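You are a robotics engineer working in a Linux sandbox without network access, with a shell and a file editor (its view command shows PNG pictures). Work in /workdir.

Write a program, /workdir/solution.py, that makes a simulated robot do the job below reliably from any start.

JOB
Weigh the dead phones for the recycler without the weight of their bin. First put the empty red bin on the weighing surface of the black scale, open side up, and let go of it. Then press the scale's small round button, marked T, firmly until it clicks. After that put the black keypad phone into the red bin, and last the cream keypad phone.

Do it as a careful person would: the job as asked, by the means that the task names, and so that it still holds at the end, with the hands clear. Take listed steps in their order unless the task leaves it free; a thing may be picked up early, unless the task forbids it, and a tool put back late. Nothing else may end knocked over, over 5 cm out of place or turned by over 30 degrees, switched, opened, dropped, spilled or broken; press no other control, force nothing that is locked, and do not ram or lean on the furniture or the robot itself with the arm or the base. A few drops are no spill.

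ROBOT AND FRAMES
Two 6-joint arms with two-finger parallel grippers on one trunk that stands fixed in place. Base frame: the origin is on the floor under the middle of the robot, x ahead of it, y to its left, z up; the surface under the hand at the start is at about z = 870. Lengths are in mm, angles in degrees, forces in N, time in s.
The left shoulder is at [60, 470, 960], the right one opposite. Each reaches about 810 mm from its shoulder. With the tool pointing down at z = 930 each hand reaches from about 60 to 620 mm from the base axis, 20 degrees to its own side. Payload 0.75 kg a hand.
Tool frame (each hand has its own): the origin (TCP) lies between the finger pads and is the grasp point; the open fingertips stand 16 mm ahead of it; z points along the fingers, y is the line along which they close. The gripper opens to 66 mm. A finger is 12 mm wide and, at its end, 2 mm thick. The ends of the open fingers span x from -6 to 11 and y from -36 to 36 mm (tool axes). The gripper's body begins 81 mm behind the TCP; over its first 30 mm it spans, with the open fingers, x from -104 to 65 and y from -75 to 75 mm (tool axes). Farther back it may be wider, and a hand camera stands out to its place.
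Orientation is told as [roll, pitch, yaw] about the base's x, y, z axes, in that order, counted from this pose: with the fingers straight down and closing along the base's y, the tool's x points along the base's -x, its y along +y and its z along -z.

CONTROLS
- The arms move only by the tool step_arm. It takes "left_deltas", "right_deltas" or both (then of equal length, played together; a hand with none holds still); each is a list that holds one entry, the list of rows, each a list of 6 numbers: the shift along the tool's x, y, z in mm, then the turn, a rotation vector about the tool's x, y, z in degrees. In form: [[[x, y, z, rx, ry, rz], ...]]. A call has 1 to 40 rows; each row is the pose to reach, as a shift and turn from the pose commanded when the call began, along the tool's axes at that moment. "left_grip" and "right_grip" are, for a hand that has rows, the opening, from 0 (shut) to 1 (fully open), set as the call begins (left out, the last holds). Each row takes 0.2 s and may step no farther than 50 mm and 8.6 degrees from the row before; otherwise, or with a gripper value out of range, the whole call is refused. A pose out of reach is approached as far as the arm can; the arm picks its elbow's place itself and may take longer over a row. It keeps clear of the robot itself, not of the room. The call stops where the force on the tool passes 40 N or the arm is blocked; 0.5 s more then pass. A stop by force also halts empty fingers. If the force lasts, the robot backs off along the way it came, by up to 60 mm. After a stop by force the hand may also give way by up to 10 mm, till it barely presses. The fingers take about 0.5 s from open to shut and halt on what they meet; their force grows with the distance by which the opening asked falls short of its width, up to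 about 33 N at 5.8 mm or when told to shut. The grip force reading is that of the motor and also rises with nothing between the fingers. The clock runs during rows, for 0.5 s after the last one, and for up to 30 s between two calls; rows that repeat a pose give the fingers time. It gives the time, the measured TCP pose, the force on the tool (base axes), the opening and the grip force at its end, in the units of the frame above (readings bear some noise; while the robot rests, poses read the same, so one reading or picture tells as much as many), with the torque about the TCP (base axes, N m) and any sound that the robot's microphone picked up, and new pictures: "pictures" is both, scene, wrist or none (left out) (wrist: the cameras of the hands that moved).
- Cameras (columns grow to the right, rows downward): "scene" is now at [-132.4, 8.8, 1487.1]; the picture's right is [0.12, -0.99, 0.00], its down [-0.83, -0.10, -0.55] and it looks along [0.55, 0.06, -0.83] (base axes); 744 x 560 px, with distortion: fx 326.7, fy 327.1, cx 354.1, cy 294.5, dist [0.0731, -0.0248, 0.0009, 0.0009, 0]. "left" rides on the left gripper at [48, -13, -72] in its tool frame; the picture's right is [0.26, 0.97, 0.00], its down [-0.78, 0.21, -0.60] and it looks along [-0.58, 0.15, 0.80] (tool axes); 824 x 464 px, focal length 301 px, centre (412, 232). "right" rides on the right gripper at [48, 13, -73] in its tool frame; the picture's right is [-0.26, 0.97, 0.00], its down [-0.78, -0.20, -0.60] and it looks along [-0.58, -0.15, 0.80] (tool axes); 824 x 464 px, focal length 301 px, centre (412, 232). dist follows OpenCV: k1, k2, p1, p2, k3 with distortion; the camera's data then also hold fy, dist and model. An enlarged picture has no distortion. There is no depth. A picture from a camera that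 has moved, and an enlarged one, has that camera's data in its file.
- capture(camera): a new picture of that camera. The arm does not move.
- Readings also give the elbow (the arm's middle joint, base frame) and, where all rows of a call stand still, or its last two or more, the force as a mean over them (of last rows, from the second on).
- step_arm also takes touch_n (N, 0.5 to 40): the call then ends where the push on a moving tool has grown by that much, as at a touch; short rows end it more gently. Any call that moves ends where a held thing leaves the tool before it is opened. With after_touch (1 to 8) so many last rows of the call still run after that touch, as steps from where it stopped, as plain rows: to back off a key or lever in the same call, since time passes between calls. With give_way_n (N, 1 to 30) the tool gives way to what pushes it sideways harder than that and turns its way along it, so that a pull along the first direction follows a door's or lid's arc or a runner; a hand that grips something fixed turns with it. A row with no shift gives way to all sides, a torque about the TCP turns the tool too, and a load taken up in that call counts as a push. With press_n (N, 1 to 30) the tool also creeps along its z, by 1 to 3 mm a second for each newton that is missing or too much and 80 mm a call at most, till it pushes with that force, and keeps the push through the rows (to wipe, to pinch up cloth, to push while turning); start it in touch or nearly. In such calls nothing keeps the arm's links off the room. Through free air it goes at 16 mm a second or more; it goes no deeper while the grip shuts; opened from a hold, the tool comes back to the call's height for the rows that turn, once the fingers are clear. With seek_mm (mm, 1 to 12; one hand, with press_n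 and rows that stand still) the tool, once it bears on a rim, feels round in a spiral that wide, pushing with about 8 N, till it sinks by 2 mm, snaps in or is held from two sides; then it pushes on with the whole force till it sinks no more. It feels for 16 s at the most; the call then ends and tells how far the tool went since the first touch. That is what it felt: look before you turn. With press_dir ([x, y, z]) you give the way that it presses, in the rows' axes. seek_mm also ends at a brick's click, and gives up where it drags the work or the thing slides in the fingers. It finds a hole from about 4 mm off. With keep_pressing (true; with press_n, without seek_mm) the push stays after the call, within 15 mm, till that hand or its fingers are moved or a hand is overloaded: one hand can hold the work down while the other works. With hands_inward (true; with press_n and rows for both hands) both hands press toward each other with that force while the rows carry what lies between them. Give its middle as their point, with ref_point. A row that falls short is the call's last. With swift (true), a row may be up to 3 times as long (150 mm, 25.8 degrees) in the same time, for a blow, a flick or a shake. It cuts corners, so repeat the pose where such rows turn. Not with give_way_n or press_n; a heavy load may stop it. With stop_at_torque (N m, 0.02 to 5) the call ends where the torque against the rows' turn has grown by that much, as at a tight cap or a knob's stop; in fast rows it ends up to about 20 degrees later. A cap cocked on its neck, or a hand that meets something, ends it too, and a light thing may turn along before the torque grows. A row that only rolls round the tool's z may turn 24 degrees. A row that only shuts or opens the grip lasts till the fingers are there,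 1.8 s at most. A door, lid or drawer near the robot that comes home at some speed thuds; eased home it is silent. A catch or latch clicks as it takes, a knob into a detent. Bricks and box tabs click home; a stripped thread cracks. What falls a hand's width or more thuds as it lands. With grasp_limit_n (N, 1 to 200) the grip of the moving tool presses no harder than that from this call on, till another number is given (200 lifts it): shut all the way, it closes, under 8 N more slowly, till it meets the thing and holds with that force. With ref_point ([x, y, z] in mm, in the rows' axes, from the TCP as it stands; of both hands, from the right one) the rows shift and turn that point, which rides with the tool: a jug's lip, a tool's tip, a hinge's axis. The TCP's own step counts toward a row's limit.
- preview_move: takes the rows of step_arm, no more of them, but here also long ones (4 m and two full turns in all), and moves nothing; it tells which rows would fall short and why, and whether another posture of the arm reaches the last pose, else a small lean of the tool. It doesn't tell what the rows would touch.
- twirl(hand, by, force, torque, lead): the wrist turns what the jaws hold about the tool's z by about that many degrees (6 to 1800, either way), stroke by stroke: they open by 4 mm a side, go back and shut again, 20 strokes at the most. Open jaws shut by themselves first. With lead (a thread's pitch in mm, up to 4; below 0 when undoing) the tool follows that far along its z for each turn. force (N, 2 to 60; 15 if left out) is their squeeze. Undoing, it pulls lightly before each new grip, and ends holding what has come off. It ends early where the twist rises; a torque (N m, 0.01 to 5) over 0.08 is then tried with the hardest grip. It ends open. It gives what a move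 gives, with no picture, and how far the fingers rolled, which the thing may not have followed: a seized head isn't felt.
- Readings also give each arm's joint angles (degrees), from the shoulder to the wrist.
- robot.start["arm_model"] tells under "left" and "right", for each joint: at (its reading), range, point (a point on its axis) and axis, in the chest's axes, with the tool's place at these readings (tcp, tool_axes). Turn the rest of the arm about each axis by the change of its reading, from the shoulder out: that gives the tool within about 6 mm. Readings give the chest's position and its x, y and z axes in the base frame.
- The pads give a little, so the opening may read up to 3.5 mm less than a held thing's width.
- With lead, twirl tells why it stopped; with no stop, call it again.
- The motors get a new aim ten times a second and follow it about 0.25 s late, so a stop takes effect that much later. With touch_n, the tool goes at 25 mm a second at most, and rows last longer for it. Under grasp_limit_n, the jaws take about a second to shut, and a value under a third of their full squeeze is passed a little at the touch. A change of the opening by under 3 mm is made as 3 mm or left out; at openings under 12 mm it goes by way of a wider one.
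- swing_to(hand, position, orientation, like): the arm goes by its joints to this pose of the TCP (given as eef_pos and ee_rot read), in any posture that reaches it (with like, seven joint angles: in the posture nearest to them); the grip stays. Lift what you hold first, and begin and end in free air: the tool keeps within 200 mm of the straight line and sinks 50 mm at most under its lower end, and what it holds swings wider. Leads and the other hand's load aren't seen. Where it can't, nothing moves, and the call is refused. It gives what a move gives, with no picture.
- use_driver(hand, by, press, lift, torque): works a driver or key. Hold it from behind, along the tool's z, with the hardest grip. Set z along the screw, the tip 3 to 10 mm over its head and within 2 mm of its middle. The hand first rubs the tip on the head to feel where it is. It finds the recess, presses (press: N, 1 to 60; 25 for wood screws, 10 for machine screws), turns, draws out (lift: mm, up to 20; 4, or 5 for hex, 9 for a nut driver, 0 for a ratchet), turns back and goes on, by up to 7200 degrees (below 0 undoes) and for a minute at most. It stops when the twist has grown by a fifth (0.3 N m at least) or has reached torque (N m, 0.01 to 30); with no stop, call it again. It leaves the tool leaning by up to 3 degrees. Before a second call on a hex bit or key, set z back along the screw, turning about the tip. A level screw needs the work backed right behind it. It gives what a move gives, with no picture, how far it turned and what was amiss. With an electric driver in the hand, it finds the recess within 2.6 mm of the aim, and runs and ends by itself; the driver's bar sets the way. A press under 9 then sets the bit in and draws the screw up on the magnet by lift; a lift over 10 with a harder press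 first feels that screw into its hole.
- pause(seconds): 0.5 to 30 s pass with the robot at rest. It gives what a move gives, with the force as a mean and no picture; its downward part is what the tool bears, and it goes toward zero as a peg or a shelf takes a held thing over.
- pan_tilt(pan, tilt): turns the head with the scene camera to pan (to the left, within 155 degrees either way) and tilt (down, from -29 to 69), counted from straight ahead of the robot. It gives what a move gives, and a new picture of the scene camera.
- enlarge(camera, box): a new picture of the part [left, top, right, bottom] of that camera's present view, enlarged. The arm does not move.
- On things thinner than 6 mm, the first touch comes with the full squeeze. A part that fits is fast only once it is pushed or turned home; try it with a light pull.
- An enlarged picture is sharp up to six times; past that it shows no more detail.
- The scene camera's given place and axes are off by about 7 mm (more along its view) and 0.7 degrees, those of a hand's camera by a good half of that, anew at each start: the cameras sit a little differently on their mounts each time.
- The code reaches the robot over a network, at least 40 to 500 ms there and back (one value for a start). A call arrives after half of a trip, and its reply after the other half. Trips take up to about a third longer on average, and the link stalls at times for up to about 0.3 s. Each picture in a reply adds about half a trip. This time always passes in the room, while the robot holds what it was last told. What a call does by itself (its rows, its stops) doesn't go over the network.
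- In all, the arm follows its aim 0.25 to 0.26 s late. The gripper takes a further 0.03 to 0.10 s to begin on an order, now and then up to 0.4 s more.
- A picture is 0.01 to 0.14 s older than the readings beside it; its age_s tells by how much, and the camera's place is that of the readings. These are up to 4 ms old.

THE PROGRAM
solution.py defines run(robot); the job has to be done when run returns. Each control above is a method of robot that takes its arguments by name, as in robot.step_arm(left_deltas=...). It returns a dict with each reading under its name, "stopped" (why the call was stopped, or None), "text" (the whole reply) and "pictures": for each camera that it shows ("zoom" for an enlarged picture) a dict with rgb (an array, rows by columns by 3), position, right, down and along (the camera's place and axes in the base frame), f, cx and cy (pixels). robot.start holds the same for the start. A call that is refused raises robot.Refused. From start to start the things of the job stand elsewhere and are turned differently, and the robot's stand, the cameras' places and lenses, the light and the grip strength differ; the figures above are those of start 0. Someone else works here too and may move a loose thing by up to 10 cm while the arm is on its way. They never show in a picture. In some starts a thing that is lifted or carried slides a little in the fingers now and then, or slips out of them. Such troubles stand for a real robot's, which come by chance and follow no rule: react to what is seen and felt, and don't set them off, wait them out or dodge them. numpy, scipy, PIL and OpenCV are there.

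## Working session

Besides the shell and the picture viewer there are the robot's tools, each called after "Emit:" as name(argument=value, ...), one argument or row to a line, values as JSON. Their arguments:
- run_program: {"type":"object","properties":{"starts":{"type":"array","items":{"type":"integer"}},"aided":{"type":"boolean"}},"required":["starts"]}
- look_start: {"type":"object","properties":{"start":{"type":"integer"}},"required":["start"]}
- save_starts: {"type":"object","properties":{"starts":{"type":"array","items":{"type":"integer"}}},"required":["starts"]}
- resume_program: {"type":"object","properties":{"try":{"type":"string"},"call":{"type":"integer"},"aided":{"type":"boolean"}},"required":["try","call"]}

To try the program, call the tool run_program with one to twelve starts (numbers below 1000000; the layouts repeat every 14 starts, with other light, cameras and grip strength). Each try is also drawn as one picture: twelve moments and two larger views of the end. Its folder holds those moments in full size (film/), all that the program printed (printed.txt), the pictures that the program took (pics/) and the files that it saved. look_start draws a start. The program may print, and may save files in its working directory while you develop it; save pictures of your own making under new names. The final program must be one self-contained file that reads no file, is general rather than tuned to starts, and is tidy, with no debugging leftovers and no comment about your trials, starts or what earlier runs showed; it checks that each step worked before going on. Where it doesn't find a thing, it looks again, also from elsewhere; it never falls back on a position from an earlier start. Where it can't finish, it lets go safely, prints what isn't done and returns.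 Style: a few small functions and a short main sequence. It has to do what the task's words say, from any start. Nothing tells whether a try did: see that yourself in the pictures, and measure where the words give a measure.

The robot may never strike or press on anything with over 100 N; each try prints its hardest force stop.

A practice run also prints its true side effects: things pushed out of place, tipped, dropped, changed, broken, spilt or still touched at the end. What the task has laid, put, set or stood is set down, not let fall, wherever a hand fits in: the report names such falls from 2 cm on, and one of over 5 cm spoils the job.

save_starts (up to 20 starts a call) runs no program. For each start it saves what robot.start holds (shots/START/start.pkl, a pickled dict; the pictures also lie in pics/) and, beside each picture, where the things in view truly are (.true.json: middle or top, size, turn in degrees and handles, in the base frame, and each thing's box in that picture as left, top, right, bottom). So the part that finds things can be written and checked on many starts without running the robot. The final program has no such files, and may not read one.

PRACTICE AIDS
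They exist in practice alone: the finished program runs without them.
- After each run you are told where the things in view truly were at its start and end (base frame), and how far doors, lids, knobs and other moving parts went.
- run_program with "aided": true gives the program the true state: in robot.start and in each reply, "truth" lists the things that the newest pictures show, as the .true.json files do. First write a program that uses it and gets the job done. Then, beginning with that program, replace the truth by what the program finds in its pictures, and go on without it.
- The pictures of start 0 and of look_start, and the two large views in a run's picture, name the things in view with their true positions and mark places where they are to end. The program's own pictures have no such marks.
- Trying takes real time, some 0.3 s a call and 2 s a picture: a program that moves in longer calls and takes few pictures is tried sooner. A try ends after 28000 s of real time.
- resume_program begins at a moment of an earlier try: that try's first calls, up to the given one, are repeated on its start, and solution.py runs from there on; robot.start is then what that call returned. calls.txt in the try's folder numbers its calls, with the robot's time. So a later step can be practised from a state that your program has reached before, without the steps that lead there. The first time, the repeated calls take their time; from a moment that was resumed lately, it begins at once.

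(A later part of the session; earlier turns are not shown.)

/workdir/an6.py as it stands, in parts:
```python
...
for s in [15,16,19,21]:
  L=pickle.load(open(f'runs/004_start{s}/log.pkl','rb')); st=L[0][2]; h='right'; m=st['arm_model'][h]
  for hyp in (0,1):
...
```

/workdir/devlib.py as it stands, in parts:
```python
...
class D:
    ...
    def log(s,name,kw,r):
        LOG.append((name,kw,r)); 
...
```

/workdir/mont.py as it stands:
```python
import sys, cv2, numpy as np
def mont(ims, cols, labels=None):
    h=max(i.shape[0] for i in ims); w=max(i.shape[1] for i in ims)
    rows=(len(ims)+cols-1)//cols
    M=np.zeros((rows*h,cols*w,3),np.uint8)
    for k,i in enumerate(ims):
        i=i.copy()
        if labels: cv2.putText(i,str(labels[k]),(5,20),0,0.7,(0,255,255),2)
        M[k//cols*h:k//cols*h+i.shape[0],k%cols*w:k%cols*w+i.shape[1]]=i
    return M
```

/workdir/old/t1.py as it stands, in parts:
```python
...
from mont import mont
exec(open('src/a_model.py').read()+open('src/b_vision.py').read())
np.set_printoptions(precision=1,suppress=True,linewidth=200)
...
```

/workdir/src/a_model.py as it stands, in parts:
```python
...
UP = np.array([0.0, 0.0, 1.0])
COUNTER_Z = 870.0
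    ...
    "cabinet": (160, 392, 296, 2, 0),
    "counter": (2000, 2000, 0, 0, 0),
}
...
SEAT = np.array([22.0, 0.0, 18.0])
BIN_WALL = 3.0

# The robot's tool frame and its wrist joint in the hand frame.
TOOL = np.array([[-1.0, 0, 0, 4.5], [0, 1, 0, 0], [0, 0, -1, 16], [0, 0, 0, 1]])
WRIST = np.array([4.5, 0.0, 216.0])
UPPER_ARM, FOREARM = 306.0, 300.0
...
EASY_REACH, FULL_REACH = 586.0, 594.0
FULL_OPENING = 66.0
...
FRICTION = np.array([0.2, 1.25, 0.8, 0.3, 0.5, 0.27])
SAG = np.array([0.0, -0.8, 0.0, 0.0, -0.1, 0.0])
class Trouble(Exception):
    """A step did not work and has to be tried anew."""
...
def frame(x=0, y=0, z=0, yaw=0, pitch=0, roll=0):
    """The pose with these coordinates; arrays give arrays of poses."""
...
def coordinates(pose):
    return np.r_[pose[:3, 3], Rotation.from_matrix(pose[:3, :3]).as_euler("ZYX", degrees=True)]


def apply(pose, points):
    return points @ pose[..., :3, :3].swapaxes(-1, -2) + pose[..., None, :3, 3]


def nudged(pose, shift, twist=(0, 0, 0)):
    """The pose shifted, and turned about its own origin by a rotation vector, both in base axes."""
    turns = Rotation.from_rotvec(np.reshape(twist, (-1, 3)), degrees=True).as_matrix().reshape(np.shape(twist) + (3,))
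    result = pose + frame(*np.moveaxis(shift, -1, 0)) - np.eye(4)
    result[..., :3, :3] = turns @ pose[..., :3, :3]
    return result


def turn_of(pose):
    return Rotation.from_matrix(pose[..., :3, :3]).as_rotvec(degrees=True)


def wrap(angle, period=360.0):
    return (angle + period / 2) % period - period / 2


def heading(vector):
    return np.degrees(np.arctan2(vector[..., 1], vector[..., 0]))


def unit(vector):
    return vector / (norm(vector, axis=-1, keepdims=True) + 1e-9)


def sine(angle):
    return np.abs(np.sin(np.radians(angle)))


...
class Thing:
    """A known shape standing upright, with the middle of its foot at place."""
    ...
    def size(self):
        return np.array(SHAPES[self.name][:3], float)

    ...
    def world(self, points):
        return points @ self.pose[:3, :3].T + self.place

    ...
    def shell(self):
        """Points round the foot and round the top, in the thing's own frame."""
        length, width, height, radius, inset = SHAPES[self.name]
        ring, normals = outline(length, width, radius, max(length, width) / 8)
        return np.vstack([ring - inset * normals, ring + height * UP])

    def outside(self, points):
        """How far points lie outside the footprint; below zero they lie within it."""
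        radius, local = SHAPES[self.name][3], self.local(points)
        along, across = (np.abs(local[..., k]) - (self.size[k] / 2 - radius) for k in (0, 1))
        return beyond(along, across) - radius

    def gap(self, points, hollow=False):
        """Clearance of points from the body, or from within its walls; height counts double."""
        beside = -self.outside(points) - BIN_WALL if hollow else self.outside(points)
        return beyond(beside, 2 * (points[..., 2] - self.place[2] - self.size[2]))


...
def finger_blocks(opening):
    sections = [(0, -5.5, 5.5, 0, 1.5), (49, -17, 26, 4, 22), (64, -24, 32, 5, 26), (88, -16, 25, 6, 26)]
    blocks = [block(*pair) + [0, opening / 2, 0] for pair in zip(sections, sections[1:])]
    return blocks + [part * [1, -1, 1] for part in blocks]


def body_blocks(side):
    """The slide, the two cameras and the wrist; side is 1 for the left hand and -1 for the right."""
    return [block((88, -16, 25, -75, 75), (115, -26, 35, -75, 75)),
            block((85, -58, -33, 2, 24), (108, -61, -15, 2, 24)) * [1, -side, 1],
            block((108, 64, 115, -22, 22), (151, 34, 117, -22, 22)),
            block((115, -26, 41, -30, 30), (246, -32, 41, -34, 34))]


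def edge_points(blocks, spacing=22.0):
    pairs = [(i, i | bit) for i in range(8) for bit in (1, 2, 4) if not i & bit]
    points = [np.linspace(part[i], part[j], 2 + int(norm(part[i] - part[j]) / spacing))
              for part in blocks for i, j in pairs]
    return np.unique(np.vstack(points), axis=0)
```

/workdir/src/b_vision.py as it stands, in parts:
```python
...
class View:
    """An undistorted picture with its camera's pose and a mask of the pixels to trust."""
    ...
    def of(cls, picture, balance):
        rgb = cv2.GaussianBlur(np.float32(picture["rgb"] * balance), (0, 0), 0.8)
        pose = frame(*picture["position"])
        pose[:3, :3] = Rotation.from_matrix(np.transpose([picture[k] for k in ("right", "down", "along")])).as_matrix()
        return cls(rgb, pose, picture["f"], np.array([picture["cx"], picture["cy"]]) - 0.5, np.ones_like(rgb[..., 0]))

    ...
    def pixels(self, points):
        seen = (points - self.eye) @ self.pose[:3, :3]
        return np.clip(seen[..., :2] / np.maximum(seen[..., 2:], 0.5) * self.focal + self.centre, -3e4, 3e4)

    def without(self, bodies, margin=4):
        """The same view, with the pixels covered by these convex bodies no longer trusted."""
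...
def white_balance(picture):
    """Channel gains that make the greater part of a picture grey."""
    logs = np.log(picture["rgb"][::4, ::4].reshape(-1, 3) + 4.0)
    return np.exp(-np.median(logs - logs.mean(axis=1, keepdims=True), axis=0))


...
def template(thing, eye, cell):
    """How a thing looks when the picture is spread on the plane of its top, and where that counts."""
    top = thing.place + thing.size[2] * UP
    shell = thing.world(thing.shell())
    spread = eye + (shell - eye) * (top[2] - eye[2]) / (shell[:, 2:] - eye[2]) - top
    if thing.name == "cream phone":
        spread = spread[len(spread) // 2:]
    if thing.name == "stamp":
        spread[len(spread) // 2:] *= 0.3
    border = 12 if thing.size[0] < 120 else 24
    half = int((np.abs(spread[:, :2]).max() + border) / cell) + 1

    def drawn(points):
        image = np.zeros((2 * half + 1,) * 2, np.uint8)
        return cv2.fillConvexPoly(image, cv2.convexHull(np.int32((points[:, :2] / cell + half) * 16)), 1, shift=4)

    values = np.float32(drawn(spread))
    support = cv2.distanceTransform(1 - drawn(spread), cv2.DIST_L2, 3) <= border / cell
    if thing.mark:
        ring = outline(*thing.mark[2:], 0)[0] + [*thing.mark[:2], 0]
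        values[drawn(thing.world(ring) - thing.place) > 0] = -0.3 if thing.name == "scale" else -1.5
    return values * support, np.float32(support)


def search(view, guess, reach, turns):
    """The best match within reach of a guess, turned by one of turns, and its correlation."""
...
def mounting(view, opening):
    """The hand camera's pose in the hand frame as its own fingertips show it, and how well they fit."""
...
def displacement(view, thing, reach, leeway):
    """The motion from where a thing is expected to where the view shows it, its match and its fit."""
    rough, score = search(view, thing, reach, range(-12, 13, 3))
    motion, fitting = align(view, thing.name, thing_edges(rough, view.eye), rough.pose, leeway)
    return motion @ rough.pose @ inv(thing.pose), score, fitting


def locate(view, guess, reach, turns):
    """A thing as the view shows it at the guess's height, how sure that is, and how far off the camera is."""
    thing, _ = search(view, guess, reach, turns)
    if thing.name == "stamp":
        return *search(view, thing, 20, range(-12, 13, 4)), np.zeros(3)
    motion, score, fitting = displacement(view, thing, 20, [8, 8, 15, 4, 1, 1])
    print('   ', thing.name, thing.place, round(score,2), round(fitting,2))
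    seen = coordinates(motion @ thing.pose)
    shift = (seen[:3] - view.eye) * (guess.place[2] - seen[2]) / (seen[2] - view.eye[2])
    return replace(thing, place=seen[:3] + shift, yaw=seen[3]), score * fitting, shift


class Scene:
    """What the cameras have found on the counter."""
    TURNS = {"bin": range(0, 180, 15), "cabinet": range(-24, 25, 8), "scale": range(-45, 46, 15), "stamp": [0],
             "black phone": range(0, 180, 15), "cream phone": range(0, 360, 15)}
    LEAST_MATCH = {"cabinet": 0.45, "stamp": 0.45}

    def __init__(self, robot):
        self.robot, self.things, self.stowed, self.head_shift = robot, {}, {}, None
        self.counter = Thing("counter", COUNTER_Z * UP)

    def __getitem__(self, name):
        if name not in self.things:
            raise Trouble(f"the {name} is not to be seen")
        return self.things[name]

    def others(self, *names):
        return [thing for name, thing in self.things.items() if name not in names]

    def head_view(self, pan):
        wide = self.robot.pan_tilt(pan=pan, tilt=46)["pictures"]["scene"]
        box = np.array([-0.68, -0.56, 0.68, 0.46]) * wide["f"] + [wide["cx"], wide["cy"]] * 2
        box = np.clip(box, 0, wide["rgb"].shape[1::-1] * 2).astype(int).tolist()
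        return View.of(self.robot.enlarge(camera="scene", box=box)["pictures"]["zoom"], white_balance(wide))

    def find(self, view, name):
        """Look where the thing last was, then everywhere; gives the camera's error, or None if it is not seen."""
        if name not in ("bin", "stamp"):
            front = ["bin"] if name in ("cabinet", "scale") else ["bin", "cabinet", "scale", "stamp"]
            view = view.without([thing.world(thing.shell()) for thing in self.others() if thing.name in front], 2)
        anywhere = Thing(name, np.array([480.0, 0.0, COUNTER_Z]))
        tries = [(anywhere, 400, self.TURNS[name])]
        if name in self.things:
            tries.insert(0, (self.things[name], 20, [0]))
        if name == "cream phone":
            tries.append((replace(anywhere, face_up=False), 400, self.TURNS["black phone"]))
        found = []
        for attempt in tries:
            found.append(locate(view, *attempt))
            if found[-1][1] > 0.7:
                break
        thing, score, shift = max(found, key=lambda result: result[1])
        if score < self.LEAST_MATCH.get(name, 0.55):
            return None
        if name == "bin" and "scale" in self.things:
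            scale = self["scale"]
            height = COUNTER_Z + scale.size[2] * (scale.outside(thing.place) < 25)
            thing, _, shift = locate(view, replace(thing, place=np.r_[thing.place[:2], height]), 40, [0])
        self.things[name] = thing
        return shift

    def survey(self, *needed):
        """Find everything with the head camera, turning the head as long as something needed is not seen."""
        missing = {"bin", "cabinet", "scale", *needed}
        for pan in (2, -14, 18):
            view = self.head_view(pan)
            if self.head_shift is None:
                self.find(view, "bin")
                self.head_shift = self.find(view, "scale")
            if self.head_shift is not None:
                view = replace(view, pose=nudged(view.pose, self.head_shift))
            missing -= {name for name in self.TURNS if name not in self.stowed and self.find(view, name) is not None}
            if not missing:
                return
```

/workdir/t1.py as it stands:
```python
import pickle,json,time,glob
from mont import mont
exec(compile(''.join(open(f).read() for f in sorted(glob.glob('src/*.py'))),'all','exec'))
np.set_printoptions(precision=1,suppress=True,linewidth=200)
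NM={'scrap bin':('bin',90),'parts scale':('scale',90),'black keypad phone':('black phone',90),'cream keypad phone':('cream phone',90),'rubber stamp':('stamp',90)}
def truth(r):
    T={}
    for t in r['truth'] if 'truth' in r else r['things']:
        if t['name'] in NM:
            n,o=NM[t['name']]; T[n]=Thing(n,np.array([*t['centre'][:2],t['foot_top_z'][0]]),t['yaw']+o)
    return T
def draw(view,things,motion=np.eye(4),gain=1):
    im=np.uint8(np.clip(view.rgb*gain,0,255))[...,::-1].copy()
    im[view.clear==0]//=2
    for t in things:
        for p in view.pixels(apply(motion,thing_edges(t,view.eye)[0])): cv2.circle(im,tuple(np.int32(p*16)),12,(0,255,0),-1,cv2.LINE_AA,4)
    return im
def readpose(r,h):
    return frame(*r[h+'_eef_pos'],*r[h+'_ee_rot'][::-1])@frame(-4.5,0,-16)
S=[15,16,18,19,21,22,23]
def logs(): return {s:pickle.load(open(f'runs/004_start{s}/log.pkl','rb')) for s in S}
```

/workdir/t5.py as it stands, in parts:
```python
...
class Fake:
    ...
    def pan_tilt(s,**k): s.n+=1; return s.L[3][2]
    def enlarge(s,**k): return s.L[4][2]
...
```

View /workdir/v/a.jpg

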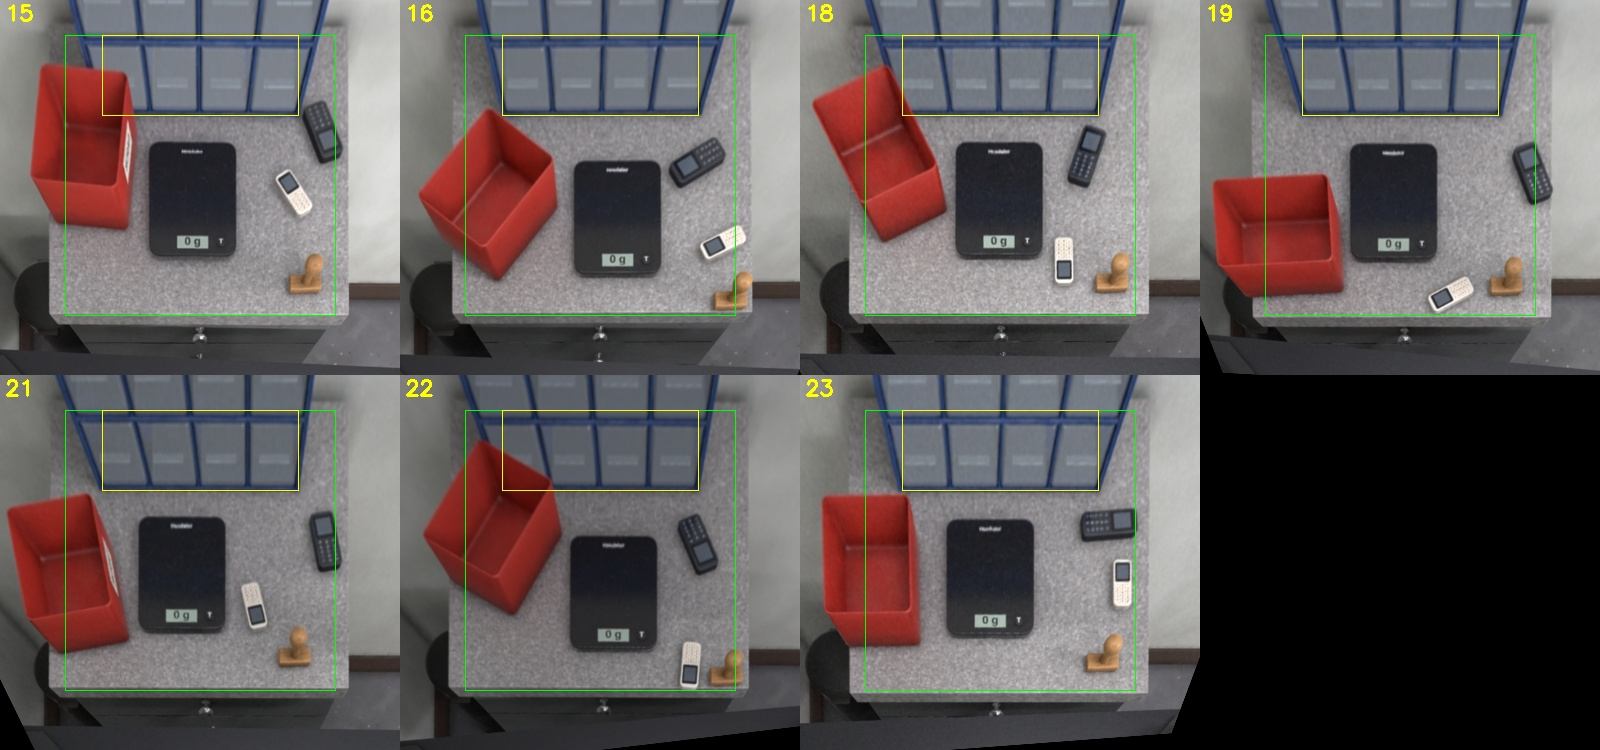

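```bash
cd /workdir && python - <<'EOF'
s=open('src/a_model.py').read()
s=s.replace('"counter": (2000, 2000, 0, 0, 0),','"counter": (580, 600, 0, 0, 0),')
s=s.replace('BIN_WALL = 3.0\n','BIN_WALL = 3.0\n# The middle of the counter in the cabinet\'s frame.\nCOUNTER_MIDDLE = np.array([-190.0, 0.0, 0.0])\n')
s=s.replace('''    def outside(self, points):''','''    def body(self):
        return self.world(self.shell())

    def outside(self, points):''')
open('src/a_model.py','w').write(s)
s=open('src/b_vision.py').read()
s=s.replace("    print('   ', thing.name, thing.place, round(score,2), round(fitting,2))\n","")
s=s.replace('''        return *search(view, thing, 20, range(-12, 13, 4)), np.zeros(3)
''','''        thing, score = search(view, thing, 20, range(-12, 13, 4))
        return thing, 1.7 * score, np.zeros(3)
''')
s=s.replace("shell = thing.world(thing.shell())","shell = thing.body()")
s=s[:s.index('class Scene')]+'''class Scene:
    """What the cameras have found on the counter."""
    TURNS = {"bin": range(0, 180, 15), "scale": range(-45, 46, 15), "cabinet": range(-24, 25, 8), "stamp": [0],
             "black phone": range(0, 180, 15), "cream phone": range(0, 360, 15)}

    def __init__(self, robot):
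        self.robot, self.things, self.head_shift = robot, {}, None

    def __getitem__(self, name):
        return self.things[name]

    @property
    def counter(self):
        return Thing("counter", self["cabinet"].world(COUNTER_MIDDLE), self["cabinet"].yaw)

    def others(self, *names):
        return [thing for name, thing in self.things.items() if name not in names]

    def stowed(self, name):
        return name != "bin" and name in self.things and self[name].place[2] > COUNTER_Z + 10

    def head_view(self, pan):
        wide = self.robot.pan_tilt(pan=pan, tilt=46)["pictures"]["scene"]
        box = np.array([-0.68, -0.56, 0.68, 0.46]) * wide["f"] + [wide["cx"], wide["cy"]] * 2
        box = np.clip(box, 0, wide["rgb"].shape[1::-1] * 2).astype(int).tolist()
        return View.of(self.robot.enlarge(camera="scene", box=box)["pictures"]["zoom"], white_balance(wide))

    def guesses(self, name):
        """Where and how widely to search for a thing: where it last was, then everywhere."""
        if name in self.things:
            yield self[name], 20, [0]
        small = name == "stamp" or "phone" in name
        middle, reach = (self.counter.place, 295) if small else (np.array([480.0, 0.0, COUNTER_Z]), 360)
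        yield from [(Thing(name, middle), reach, self.TURNS[name])] * 3
        if name == "cream phone":
            yield Thing(name, middle, face_up=False), reach, range(0, 180, 15)

    def find(self, view, name):
        """Note where a view shows a thing. Gives the camera's error, or None if the thing is not seen."""
        larger = list(self.TURNS)[:min(4, list(self.TURNS).index(name))]
        view = view.without([thing.body() for thing in self.others() if thing.name in larger], 2)
        for guess, reach, turns in self.guesses(name):
            thing, certainty, shift = locate(view, guess, reach, turns)
            if certainty > 0.55:
                if name == "bin" and "scale" in self.things:
                    height = COUNTER_Z + SEAT[2] * (self["scale"].outside(thing.place) < 25)
                    thing = locate(view, replace(thing, place=np.r_[thing.place[:2], height]), 40, [0])[0]
                self.things[name] = thing
                return shift
            if reach > 100:
                view = view.without([thing.body()])
        return None

    def survey(self):
        """Find everything with the head camera, turning the head as long as something is not seen."""
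        missing = [name for name in self.TURNS if not self.stowed(name)]
        for pan in (2, -12, 16):
            view = self.head_view(pan)
            if self.head_shift is None:
                self.find(view, "bin")
                self.head_shift = self.find(view, "scale")
            if self.head_shift is not None:
                view = replace(view, pose=nudged(view.pose, self.head_shift))
                for name in list(missing):
                    if (name in ("bin", "scale", "cabinet") or "cabinet" in self.things) \\
                            and self.find(view, name) is not None:
                        missing.remove(name)
            if not missing:
                return
        for name in {"bin", "scale", "cabinet"}.intersection(missing):
            raise Trouble(f"the {name} is not to be seen")


'''
open('src/b_vision.py','w').write(s)
EOF
cat > src/c_arm.py <<'EOF'
# ---------------------------------------------------------------- the arms

def eased(count):
    return (1 - np.cos(np.linspace(0, np.pi, count + 1)[1:])) / 2


def strides(poses):
    """Shift and turn of the tool from each pose to the next."""
    steps = inv(poses[:-1] @ TOOL) @ poses[1:] @ TOOL
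    return norm(steps[:, :3, 3], axis=1), norm(turn_of(steps), axis=1)


class Hand:
    """One arm with its gripper and camera. Poses are true ones: the measured error is allowed for."""

    def __init__(self, robot, name):
        self.robot, self.name, self.reading = robot, name, robot.start
        self.side = 1 if name == "left" else -1
        self.shoulder = np.add(robot.start["chest position"], robot.start["arm_model"][name]["point"][1])
        self.home = frame(255, 440 * self.side, COUNTER_Z + 195)
        self.aim = self.read_pose
        self.sag, self.friction, self.slack = SAG.copy(), FRICTION.copy(), np.zeros(6)
        self.shift, self.twist = np.zeros(3), np.zeros(3)
        self.mount = self.balance = None
        self.load = self.hold = None

    @property
    def read_pose(self):
        return frame(*self.reading[f"{self.name}_eef_pos"], *self.reading[f"{self.name}_ee_rot"][::-1]) @ frame(*-TOOL[:3, 3])

    @property
    def pose(self):
        return nudged(self.read_pose, self.shift, self.twist)

    @property
    def opening(self):
        return self.reading[f"{self.name}_opening"]

    def points(self, opening):
        return edge_points(finger_blocks(opening) + body_blocks(self.side))

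    def wrist(self, poses):
        """The way from the shoulder to the wrist joint."""
        return apply(nudged(poses, -self.shift, -self.twist), WRIST[None])[..., 0, :] - self.shoulder

    def within_reach(self, poses, reach=FULL_REACH):
        """The poses, leaned toward the shoulder about the fingertips as far as the arm's length needs."""
        for _ in range(6):
            wrist = self.wrist(poses)
            excess = np.maximum(norm(wrist, axis=-1, keepdims=True) - reach, 0)
            if excess.max() < 0.5:
                break
            poses = nudged(poses, np.zeros(3), unit(np.cross(wrist, poses[..., :3, 2])) * np.minimum(excess / 3.5, 15))
        return poses

    def joints(self, poses):
        """Joint angles, from the shoulder out, for poses as the motors read them."""
        wrist = apply(poses, WRIST[None])[..., 0, :] - self.shoulder
        span = np.minimum(norm(wrist, axis=-1), UPPER_ARM + FOREARM - 0.1)
        upper = np.arccos((UPPER_ARM ** 2 + span ** 2 - FOREARM ** 2) / (2 * UPPER_ARM * span))
        upper = -np.degrees(upper + np.arcsin(unit(wrist)[..., 2]))
        elbow = np.degrees(np.arccos((span ** 2 - UPPER_ARM ** 2 - FOREARM ** 2) / (2 * UPPER_ARM * FOREARM)))
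        rest = inv(frame(yaw=heading(wrist), pitch=upper + elbow)) @ poses @ frame(pitch=90)
        rest = Rotation.from_matrix(rest[..., :3, :3].reshape(-1, 3, 3)).as_euler("XYX", degrees=True)
        return np.concatenate([np.stack([heading(wrist), upper, elbow], -1), rest.reshape(wrist.shape)], -1)

    def poses_at(self, joints):
        waist, upper, elbow, forearm, pitch, roll = joints.T
        return (frame(*self.shoulder, waist, upper) @ frame(UPPER_ARM, pitch=elbow) @ frame(FOREARM, roll=forearm)
                @ frame(pitch=pitch, roll=roll) @ frame(pitch=-90) @ frame(*-WRIST))

    def spelled(self, pose):
        """A pose's coordinates, its yaw counted the way round that the last joint can turn."""
        values, outward = coordinates(pose), heading(pose[:3, 3] - self.shoulder)
        values[3] = outward + wrap(values[3] - outward)
        return values

    def command(self, poses, **options):
        """Send poses to the arm as they are."""
        steps = inv(self.aim @ TOOL) @ poses @ TOOL
        rows = np.c_[steps[:, :3, 3], turn_of(steps)].tolist()
        self.reading = self.robot.step_arm(**{f"{self.name}_deltas": [rows]}, **options)
        self.aim = poses[-1]
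        if self.reading["stopped"]:
            self.aim, self.slack = self.read_pose, np.zeros(6)
            raise Trouble(f"the {self.name} arm was stopped: {self.reading['stopped']}")

    def follow(self, poses, free=True):
        """Move along poses, leading each joint by its lag; a move through free air teaches that lag."""
        wanted = self.joints(nudged(self.within_reach(poses), -self.shift, -self.twist))
        aims = [self.joints(self.aim)]
        for joints, step in zip(wanted, np.diff([self.joints(self.read_pose), *wanted], axis=0)):
            self.slack = np.clip(self.slack + step / 0.08, -1, 1)
            ends = np.array([aims[-1], joints + self.sag + self.friction * self.slack])
            shift, turn = strides(self.poses_at(ends))
            aims.extend(np.linspace(*ends, 2 + int(max(shift[0] / 42, turn[0] / 7.5)))[1:])
        for first in range(1, len(aims), 40):
            self.command(self.poses_at(np.array(aims[first:first + 40])))
        if free:
            miss = np.clip(wanted[-1] - self.joints(self.read_pose), -2, 2)
            self.sag += 0.7 * miss
            self.friction = np.clip(self.friction + 0.3 * miss * self.slack, 0.5 * FRICTION, 1.6 * FRICTION)

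    def go(self, goal, step=10.0, free=True):
        """Move straight to a pose."""
        start, end = self.spelled(self.pose), self.spelled(goal)
        count = 2 + int(max(norm((end - start)[:3]) / step, norm((end - start)[3:]) / 3))
        self.follow(frame(*(start + np.outer(eased(count), end - start)).T), free)

    def grip(self, opening):
        self.command(np.array([self.aim] * 3), **{f"{self.name}_grip": min(opening / FULL_OPENING, 1.0)})

    def picture(self):
        return self.robot.capture(camera=self.name)["pictures"][self.name]

    def calibrate(self):
        """Find how the camera really sits on the hand, turning the hand for a better background if need be."""
        found = []
        for yaw in (0, 40, -40):
            self.go(self.home @ frame(yaw=yaw), 20)
            picture = self.picture()
            self.balance = white_balance(picture)
            view = View.of(picture, self.balance)
            found.append(mounting(replace(view, pose=inv(self.read_pose) @ view.pose), self.opening))
            if found[-1][1] > 0.8:
                break
        self.mount = max(found, key=lambda result: result[1])[0]

    def view(self, picture, pose):
        """The picture as seen from a hand at that pose, without the fingers."""
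        view = replace(View.of(picture, self.balance), pose=pose @ self.mount)
        return view.without([apply(pose, part) for part in finger_blocks(self.opening)], 6)

    def sight(self, thing, hiding, leeway, picture=None):
        """Correct the hand's pose by a thing whose place is known; hiding are the things that may cover it."""
        view = self.view(picture or self.picture(), self.pose).without([other.body() for other in hiding], 6)
        if self.load:
            view = view.without([apply(self.pose @ inv(self.hold), self.load.shell())], 10)
        motion, score, fitting = displacement(view, thing, leeway + 15, [8, 8, 6, 3, 2, 2])
        pose = inv(motion) @ self.pose
        TRACE('sight', self, view, thing, motion, score, fitting)
        if score < 0.4 or fitting < 0.65 or norm((pose - self.pose)[:3, 3]) > leeway:
            raise Lost(thing.name)
        self.shift, self.twist = (pose - self.read_pose)[:3, 3], turn_of(pose @ inv(self.read_pose))

    def check_load(self, picture):
        """Measure how the held thing sits in the fingers."""
        view = self.view(picture, self.load.pose @ self.hold)
        motion, score, fitting = displacement(view, self.load, 20, [5, 5, 4, 4, 5, 5])
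        TRACE('load', self, view, self.load, motion, score, fitting)
        if score > 0.4 and fitting > 0.65:
            self.hold = inv(self.load.pose) @ inv(motion) @ self.load.pose @ self.hold
            return True
        return False


EOF
cat > src/d_plan.py <<'EOF'
# ---------------------------------------------------------------- planning

def cheapest(cost, bounds, rounds=70, crowd=160):
    """The parameters within bounds that cost least, and that cost; cost takes one array a parameter."""
    result = differential_evolution(lambda values: cost(*values), bounds, maxiter=rounds, popsize=crowd // len(bounds),
                                    strategy="randtobest1bin", recombination=0.8, tol=0, seed=0, polish=False,
                                    vectorized=True, updating="deferred")
    return result.x, result.fun


def crowding(points, obstacles, hollow=None, ease=5.0):
    """A cost that rises steeply as sets of points near obstacles, and passes 100 where they touch."""
    gaps = np.array([thing.gap(points, thing.name == hollow).min(axis=-1) for thing in obstacles]) / ease
    return 100 * np.where(gaps > 0, np.exp(-np.abs(gaps)), 1 - gaps).sum(axis=0)


def strain(hand, poses, opening, obstacles, straddled, lifts, hollow=None):
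    """What speaks against a hand at poses and on its way down to them; the fingers may touch what they straddle."""
    joints = np.abs(hand.joints(poses))
    cost = 4 * (np.maximum(norm(hand.wrist(poses), axis=-1) - EASY_REACH, 0)
                + np.maximum(joints[..., 3:] - [120, 118, 158], 0).sum(axis=-1))
    lifted = hand.within_reach(np.array([nudged(poses, lift * UP) for lift in lifts]), EASY_REACH)
    cost += crowding(apply(lifted, hand.points(opening)), obstacles, hollow).max(axis=0)
    return cost + crowding(apply(poses, edge_points(body_blocks(hand.side))), straddled)


def grip_opening(thing):
    return 44.0 if thing.name == "bin" else min(thing.size[1] + 20, FULL_OPENING)


def release_opening(thing):
    return 36.0 if thing.name == "bin" else thing.size[1] + 12


def holds(thing, side, along, lean, roll, skew):
    """Poses of the hand in the frame of the thing it grips, and what speaks against each."""
    side = np.floor(side)
    if thing.name == "bin":
        wall = np.where(side % 2, thing.size[1], thing.size[0]) / 2 - BIN_WALL
        hold = frame(yaw=90 * side) @ frame(wall, along, thing.size[2] - 40, 90 + 180 * (side // 4), lean)
        return hold, 0.8 * np.abs(along) + 0.3 * np.abs(lean) + 6 * (side % 2)
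    height = 5.5 * sine(lean) + thing.size[1] / 2 * sine(roll)
    hold = frame(along * thing.size[0] / 100, 0, height, 180 * (side // 4) + skew, lean, roll)
    return hold, 0.02 * along ** 2 + 0.01 * lean ** 2 + 3 * np.abs(roll) + 1.5 * np.abs(skew)


HOLD_BOUNDS = [(0, 7.99), (-30, 30), (-45, 45), (-8, 8), (-25, 25)]
SPOT_BOUNDS = [(-0.5, 0.5), (-0.5, 0.5), (-200, 200), (-20, 20), (0, 18)]


def spots(thing, site, x, y, yaw, tilt, drop):
    """Poses in which to let go of a thing on the scale, in the bin or on the counter, and their cost."""
    if site.name == "scale":
        return site.pose @ frame(*SEAT, 180 * np.round(yaw / 180)), 0 * yaw
    height = BIN_WALL * (site.name == "bin") + drop + thing.size[0] / 2 * sine(tilt)
    room = site.size - thing.size[1] - (130 if site.name == "counter" else 10)
    return site.pose @ frame(x * room[0], y * room[1], height, yaw, tilt), 0.08 * tilt ** 2 + 2 * drop


def pick_cost(hand, scene, thing, poses):
    return strain(hand, poses, grip_opening(thing), scene.others(thing.name), [thing, scene.counter], (0, 50))


def release_cost(hand, scene, thing, site, spot, hold):
    hollow = "bin" if site.name == "bin" else None
    obstacles = scene.others(thing.name, *["scale"] * (site.name != "counter"))
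    lifts = (0, 40, 80, 115) if hollow else (0, 50)
    return (strain(hand, spot @ hold, release_opening(thing), obstacles, [scene.counter], lifts, hollow)
            + crowding(apply(spot, thing.shell()), obstacles, hollow, 3.0))


def apart(first, second):
    """A small cost for the turn and the way between poses."""
    return 0.03 * np.abs(wrap(heading(first[..., :3, 0]) - heading(second[..., :3, 0])))


def plan_transfer(hand, scene, thing, site, taker=None):
    """The best hold for taking a thing to a site, the spot to leave it, and the cost of both."""
    def cost(*values):
        hold, awkward = holds(thing, *values[:5])
        spot, untidy = spots(thing, site, *values[5:10])
        total = (awkward + pick_cost(hand, scene, thing, thing.pose @ hold) + apart(thing.pose, spot)
                 + untidy + release_cost(hand, scene, thing, site, spot, hold))
        if taker:
            flat = spots(thing, site, *values[5:8], 0, 0)[0]
            hold, awkward = holds(thing, values[10], 0, values[11], 0, 0)
            total += 3 * awkward + pick_cost(taker, scene, thing, flat @ hold)
            total += crowding(apply(flat, thing.shell()), scene.others(thing.name), ease=10.0)
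        return total

    values, least = cheapest(cost, HOLD_BOUNDS + SPOT_BOUNDS + [(0, 7.99), (-20, 20)] * bool(taker))
    return Plan(hand, holds(thing, *values[:5])[0], site, spots(thing, site, *values[5:10])[0], least)


@dataclass
class Plan:
    hand: Hand
    hold: np.ndarray
    site: Thing
    spot: np.ndarray
    cost: float


EOF
cat > t9.py <<'EOF'
TRACE=lambda *a:None
from t1 import *
import sys
class FR:
    def __init__(s,st): s.start=st
CAB=pickle.load(open('cab.pkl','rb')) if glob.glob('cab.pkl') else None
def layout(k):
    st=pickle.load(open(f'shots/{k}/start.pkl','rb')); T={}; dr={}
    for kk in (k,k+14):
      for f in glob.glob(f'shots/{kk}/pics/*.true.json'):
        j=json.load(open(f)); T.update(truth(j)); dr.update({t['name']:t for t in j['things'] if 'cabinet drawer' in t['name']})
    sc=Scene(FR(st)); sc.things=T
    n,d=next(iter(dr.items())); yaw=heading(-np.array(d['axis'])); col={'left':1.5,'second':.5,'third':-.5,'right':-1.5}[n.split()[1]]
    T['cabinet']=Thing('cabinet',np.r_[d['centre'][:2],870.]+frame(yaw=yaw)[:3,:3]@[4,-col*97,0],yaw)
    return sc,[Hand(sc.robot,h) for h in('left','right')]
if __name__=='__main__':
  for k in range(14):
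    try: sc,H=layout(k)
    except Exception as e: print(k,e); continue
    print(k,{n[:5]:(int(t.place[0]),int(t.place[1]),int(wrap(t.yaw))) for n,t in sc.things.items()})
  h=H[1]; q=h.joints(h.read_pose); print(q,h.reading['right_joint angles'],np.abs(h.poses_at(q)-h.read_pose).max())
EOF
python t9.py
```

```text
0 {'bin': (340, 244, -64), 'black': (653, -164, -83), 'cream': (446, -137, 138), 'stamp': (322, -205, -171), 'scale': (455, 32, 7), 'cabin': (725, 94, 6)}
1 {'bin': (509, 243, -93), 'black': (617, -202, -156), 'cream': (493, -150, 36), 'stamp': (314, -179, -175), 'scale': (464, 48, 3), 'cabin': (722, 46, 2)}
2 {'bin': (432, 202, 54), 'black': (559, -185, 124), 'cream': (401, -240, 119), 'stamp': (287, -258, -176), 'scale': (438, -31, 2), 'cabin': (733, 10, 2)}
3 {'bin': (365, 271, 84), 'black': (494, -125, 111), 'cream': (267, -34, 100), 'scale': (457, 71, 0), 'stamp': (296, -148, -178), 'cabin': (717, 57, 0)}
4 {'bin': (502, 250, -63), 'black': (554, -133, -18), 'cream': (346, -90, -179), 'stamp': (303, -183, -177), 'scale': (461, 38, 1), 'cabin': (719, 41, 0)}
5 {'bin': (327, 296, 8), 'black': (532, -162, 26), 'cream': (280, -24, 123), 'stamp': (306, -130, -173), 'scale': (445, 104, 5), 'cabin': (704, 112, 5)}
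6 {'bin': (382, 206, 58), 'black': (576, -200, -85), 'cream': (429, -200, -162), 'stamp': (278, -243, -174), 'scale': (421, -12, 4), 'cabin': (719, 39, 4)}
7 {'bin': (412, 328, -79), 'black': (531, -149, 11), 'cream': (398, -9, -166), 'scale': (456, 133, 0), 'stamp': (298, -89, -178), 'cabin': (715, 103, 0)}
8 {'bin': (509, 198, 55), 'black': (494, -181, -162), 'cream': (256, -144, 170), 'stamp': (228, -211, 177), 'scale': (407, -7, -5), 'cabin': (705, -4, -5)}
9 {'bin': (404, 170, 89), 'black': (523, -281, -87), 'cream': (407, -303, -2), 'stamp': (254, -258, -180), 'scale': (422, -44, -2), 'cabin': (680, -71, -2)}
10 
11 
12 
13 
[ 49.7 -71.9  53.3  -0.1 109.2  49.8] [49.8, 6.8, 0.0, 64.7, -0.1, 109.2, 49.8] 7.141807145671919e-10
```

```bash
cd /workdir && python - <<'EOF'
s=open('t9.py').read()
s=s.replace("    n,d=next(iter(dr.items()))","    if not dr:\n        T['cabinet']=Thing('cabinet',T['scale'].world(np.array([260,0,0.])),T['scale'].yaw); return sc,[Hand(sc.robot,h) for h in('left','right')]\n    n,d=next(iter(dr.items()))")
open('t9.py','w').write(s)
EOF
cat > t10.py <<'EOF'
from t9 import *
def show(p,sc,t):
    a=coordinates(p.hold); b=coordinates(inv(p.site.pose)@p.spot)
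    return f'{p.hand.name[0]} {p.cost:4.0f} hold{np.int32(np.round(a))} spot{np.int32(np.round(b[:5]))}'
if __name__=='__main__':
  for k in map(int,sys.argv[1:]):
    sc,H=layout(k); t0=time.time()
    p=plan_transfer(H[0],sc,sc['bin'],sc['scale']); print(k,'bin',show(p,sc,0),round(time.time()-t0,1))
    sc.things['bin']=Thing('bin',sc['scale'].world(SEAT),sc['scale'].yaw)
    for n in ['black phone','cream phone']:
        P=[plan_transfer(h,sc,sc[n],sc['bin']) for h in H if norm(sc[n].place-h.shoulder)<760]; p=min(P,key=lambda p:p.cost)
        print('  ',n[:5],show(p,sc,0),[round(q.cost) for q in P])
        c=coordinates(p.spot); sc.things[n]=Thing(n,np.r_[c[:2],891],c[3])
EOF
export OMP_NUM_THREADS=1 OPENBLAS_NUM_THREADS=1; (python t10.py 0 1 2 3 4 5 6 > v/o1.txt & python t10.py 7 8 9 10 11 12 13 > v/o2.txt; wait); cat v/o1.txt v/o2.txt
```

```text
0 bin l    3 hold[-72   0  50  90   2   0] spot[22  0 18  0  0] 2.8
   black r  103 hold[ 15   0   4 160 -42  -1] spot[ 23  17  28 -98 -12] [103]
   cream r   86 hold[-7  0  2  0 -3 -7] spot[-16 -28  23 179  20] [392, 86]
1 bin l    3 hold[ 72   0  50 -90   0   0] spot[ 22   0  18 180   0] 2.5
   black r   76 hold[ -4   0   4 180 -25   4] spot[  13    7   25 -124   11] [76]
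   cream r   80 hold[  9   0   2  -1 -24   1] spot[ 11   7  32  61 -14] [80]
2 bin l    7 hold[-72   0  50 -90 -15   0] spot[22  0 18  0  0] 2.4
   black r   35 hold[ 9  0  1 -2 -9 -1] spot[  3 -16  13  88  -6] [35]
   cream r   47 hold[   2    0    0 -180   -3    0] spot[ -9 -17  25   4  -8] [47]
3 bin l    3 hold[-72   0  50 -90   0   0] spot[22  0 18  0  0] 2.5
   black r   75 hold[ 19   0   3  -1 -23   1] spot[ 10  -5  28  58 -17] [538, 75]
   cream l   44 hold[ -2   0   1 180   5   0] spot[ -6  17  25 169   8] [44, 91]
4 bin l    2 hold[-72   0  50  90   0   0] spot[22  0 18  0  0] 2.3
   black r  108 hold[-22   0   4 159 -14  -7] spot[  13  -24   21 -101   17] [108]
   cream l   77 hold[10  0  4  0 20  6] spot[  13   19   25 -178   -7] [77, 112]
5 bin l    0 hold[-72   0  50 -90   0   0] spot[22  0 18  0  0] 2.5
   black r  105 hold[ 30   0   3   0 -29   1] spot[ 10 -11  36  55 -20] [105]
   cream l   45 hold[   5    0    1 -180   -9    0] spot[-9 22 24 -1 -9] [45, 126]
6 bin l    4 hold[-72   0  50 -90  -8   0] spot[22  0 18  0  0] 2.5
   black r   16 hold[10  0  1  0 11  0] spot[  -4  -15   11 -175   -7] [16]
   cream r   51 hold[  1   0   3 180 -28   0] spot[  0  34  23 -91  -5] [51]
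7 bin l    2 hold[-72   0  50  90   0   0] spot[22  0 18  0  0] 4.1
   black r  209 hold[ 31   0   3   3 -34   0] spot[  4 -21  39  50 -20] [209]
   cream l   56 hold[18  0  1  0  9  0] spot[-12  30  19 -38 -14] [56, 316]
8 bin l    3 hold[-72   0  50 -90  -3   0] spot[22  0 18  0  0] 2.5
   black r   37 hold[16  0  3  0 21 -2] spot[  3  -8  12 179 -10] [37]
   cream r   81 hold[-12   0   2  12 -20   0] spot[ 13 -37  24 -45   9] [122, 81]
9 bin l    7 hold[ 72   0  50 -90  13   0] spot[ 22   0  18 180   0] 2.5
   black r   20 hold[ 11   0   2 180 -16   0] spot[  2  19  10 -88  -7] [20]
   cream r   44 hold[-3  0  1  0 -9  0] spot[ -2 -14  26   1   7] [44]
10 bin l    6 hold[ 72   0  50 -90  11   0] spot[  22    0   18 -180    0] 2.4
   black r   52 hold[-21   0   1 179 -10   1] spot[   2  -24   17 -124   15] [52]
   cream r   66 hold[  -4    0    2 -179  -19    0] spot[  11    0   27 -120    8] [548, 66]
11 bin l    9 hold[ 72   0  50 -90  16   0] spot[ 22   0  18 180   0] 2.4
   black r   50 hold[   2    0    2 -180  -18    0] spot[  15    2   23 -119    8] [50]
   cream r   72 hold[ -1   0   2   2 -23   1] spot[11 17 26 61 -7] [72]
12 bin l   10 hold[-72   0  50  90  25   0] spot[22  0 18  0  0] 2.4
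   black r   71 hold[ -17    0    2 -179  -21    0] spot[  15   -3   30 -124   18] [71]
   cream r  129 hold[ 16   0   3 -11 -26   1] spot[ 22 -24  30  55 -11] [129]
13 bin l    5 hold[-72   0  50  90  16   0] spot[22  0 18  0  0] 2.6
   black r   84 hold[ 14   0   3  -1 -29   1] spot[ 13   3  34  59 -14] [84]
   cream r  104 hold[  5   0   3  -3 -27   2] spot[ 10  12  34  64 -16] [152, 104]
```

```bash
cd /workdir && cat e2.py; python - <<'EOF'
import pickle
L=pickle.load(open('runs/003_start3/log.pkl','rb'))
for i,(n,kw,r) in enumerate(L): print(i,n,list(r.get('pictures',{})),r.get('right_eef_pos'),r.get('right_ee_rot'),r.get('right_opening'),r.get('left_eef_pos'))
EOF
```

```text
def zoom_at(d,p,half):
    c=d.last['pictures'].get('scene') or d.scene
    d.scene=c
    v=np.array(p)-c['position']; u=np.array([v@c['right'],v@c['down']])/(v@c['along'])*c['f']+[c['cx'],c['cy']]
    return d.call('enlarge',camera='scene',box=[int(u[0]-half*1.33),int(u[1]-half),int(u[0]+half*1.33),int(u[1]+half)])
def run(robot):
    d=D(robot)
    d.go('left',[280,420,1100],ori(0))
    P=np.array([400,-250,1200.])
    r=d.call('pan_tilt',pan=-27,tilt=25); d.scene=r['pictures']['scene']
    v=P-d.scene['position']; v/=np.linalg.norm(v)
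    z=np.cross([0,0,1],v); z/=np.linalg.norm(z)   # tool points left
    up=np.cross(v,z)
    for x,y,g in [(-up,None,1),(-up,None,0),(-v,None,0),(-v,None,1)]:
        y=np.cross(z,x); R=np.array([x,y,z]).T
        T=P+z*70
        d.go('right',T,R,grip=g); d.go('right',T,R); d.go('right',T,R)
        zoom_at(d,P,70)
    d.go('right',[280,-420,1100],ori(0))
    r=d.call('pan_tilt',pan=2,tilt=47)
    r=d.call('enlarge',camera='scene',box=[200,170,520,410])
    d.save()
0 start ['scene', 'right', 'left'] [300.3, -470.4, 1157.6] [-0.1, 0.5, -0.3] 66.0 [292.9, 200.0, 1146.1]
1 step_arm [] [300.3, -470.4, 1157.6] [-0.1, 0.5, -0.3] 66.0 [282.4, 420.9, 1101.9]
2 pan_tilt ['scene'] [300.3, -470.4, 1157.6] [-0.1, 0.5, -0.3] 66.0 [282.4, 421.4, 1101.8]
3 step_arm [] [423.9, -186.6, 1199.3] [89.0, -59.1, -21.0] 66.0 [282.4, 421.5, 1101.8]
4 step_arm [] [425.5, -185.1, 1198.2] [89.9, -58.6, -21.4] 66.0 [282.4, 421.5, 1101.8]
5 step_arm [] [426.6, -183.8, 1201.0] [90.3, -59.1, -21.6] 66.0 [282.4, 421.5, 1101.8]
6 enlarge ['zoom'] None None None None
7 step_arm [] [426.7, -183.7, 1200.9] [90.2, -59.1, -21.5] 0.0 [282.4, 421.5, 1101.8]
8 step_arm [] [427.3, -184.5, 1196.4] [89.5, -58.6, -21.2] 0.0 [282.4, 421.5, 1101.8]
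9 step_arm [] [427.1, -184.4, 1195.5] [89.0, -58.6, -20.8] 0.0 [282.4, 421.5, 1101.8]
10 enlarge ['zoom'] None None None None
11 step_arm [] [426.6, -183.9, 1196.7] [89.8, 31.4, -21.6] 0.0 [282.4, 421.5, 1101.8]
12 step_arm [] [426.5, -183.9, 1196.8] [89.8, 31.7, -21.6] 0.0 [282.4, 421.5, 1101.8]
13 step_arm [] [426.3, -184.4, 1198.8] [89.7, 31.4, -21.6] 0.0 [282.4, 421.5, 1101.8]
14 enlarge ['zoom'] None None None None
15 step_arm [] [425.8, -185.6, 1203.8] [90.5, 30.6, -21.6] 65.8 [282.4, 421.5, 1101.8]
16 step_arm [] [424.4, -185.2, 1204.5] [90.6, 30.6, -21.2] 65.8 [282.4, 421.5, 1101.8]
17 step_arm [] [423.7, -185.1, 1202.5] [89.9, 30.9, -21.4] 65.8 [282.4, 421.5, 1101.8]
18 enlarge ['zoom'] None None None None
19 step_arm [] [283.1, -419.7, 1101.7] [1.1, -0.2, -0.4] 65.8 [282.3, 421.4, 1101.8]
20 pan_tilt ['scene'] [283.0, -420.7, 1101.4] [0.8, -0.2, -0.4] 65.8 [282.3, 421.5, 1101.8]
21 enlarge ['zoom'] None None None None
```

```bash
cd /workdir && cat > t11.py <<'EOF'
from t1 import *
L=pickle.load(open('runs/003_start3/log.pkl','rb')); ims=[]
for i in (6,10,14,18):
    r=L[i-1][2]; v=View.of(L[i][2]['pictures']['zoom'],1.0); P=readpose(r,'right')
    im=np.uint8(255*(np.clip(v.rgb,0,255)/255)**.5)[...,::-1].copy()
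    for b in finger_blocks(r['right_opening'])+body_blocks(-1):
        px=v.pixels(apply(P,b))
        for a in range(8):
            for bit in (1,2,4):
                if not a&bit: cv2.line(im,tuple(np.int32(px[a])),tuple(np.int32(px[a|bit])),(0,255,0),1,cv2.LINE_AA)
    ims.append(im)
cv2.imwrite('v/a.jpg',mont(ims,2))
EOF
python t11.py
```

```text
(no output)
```

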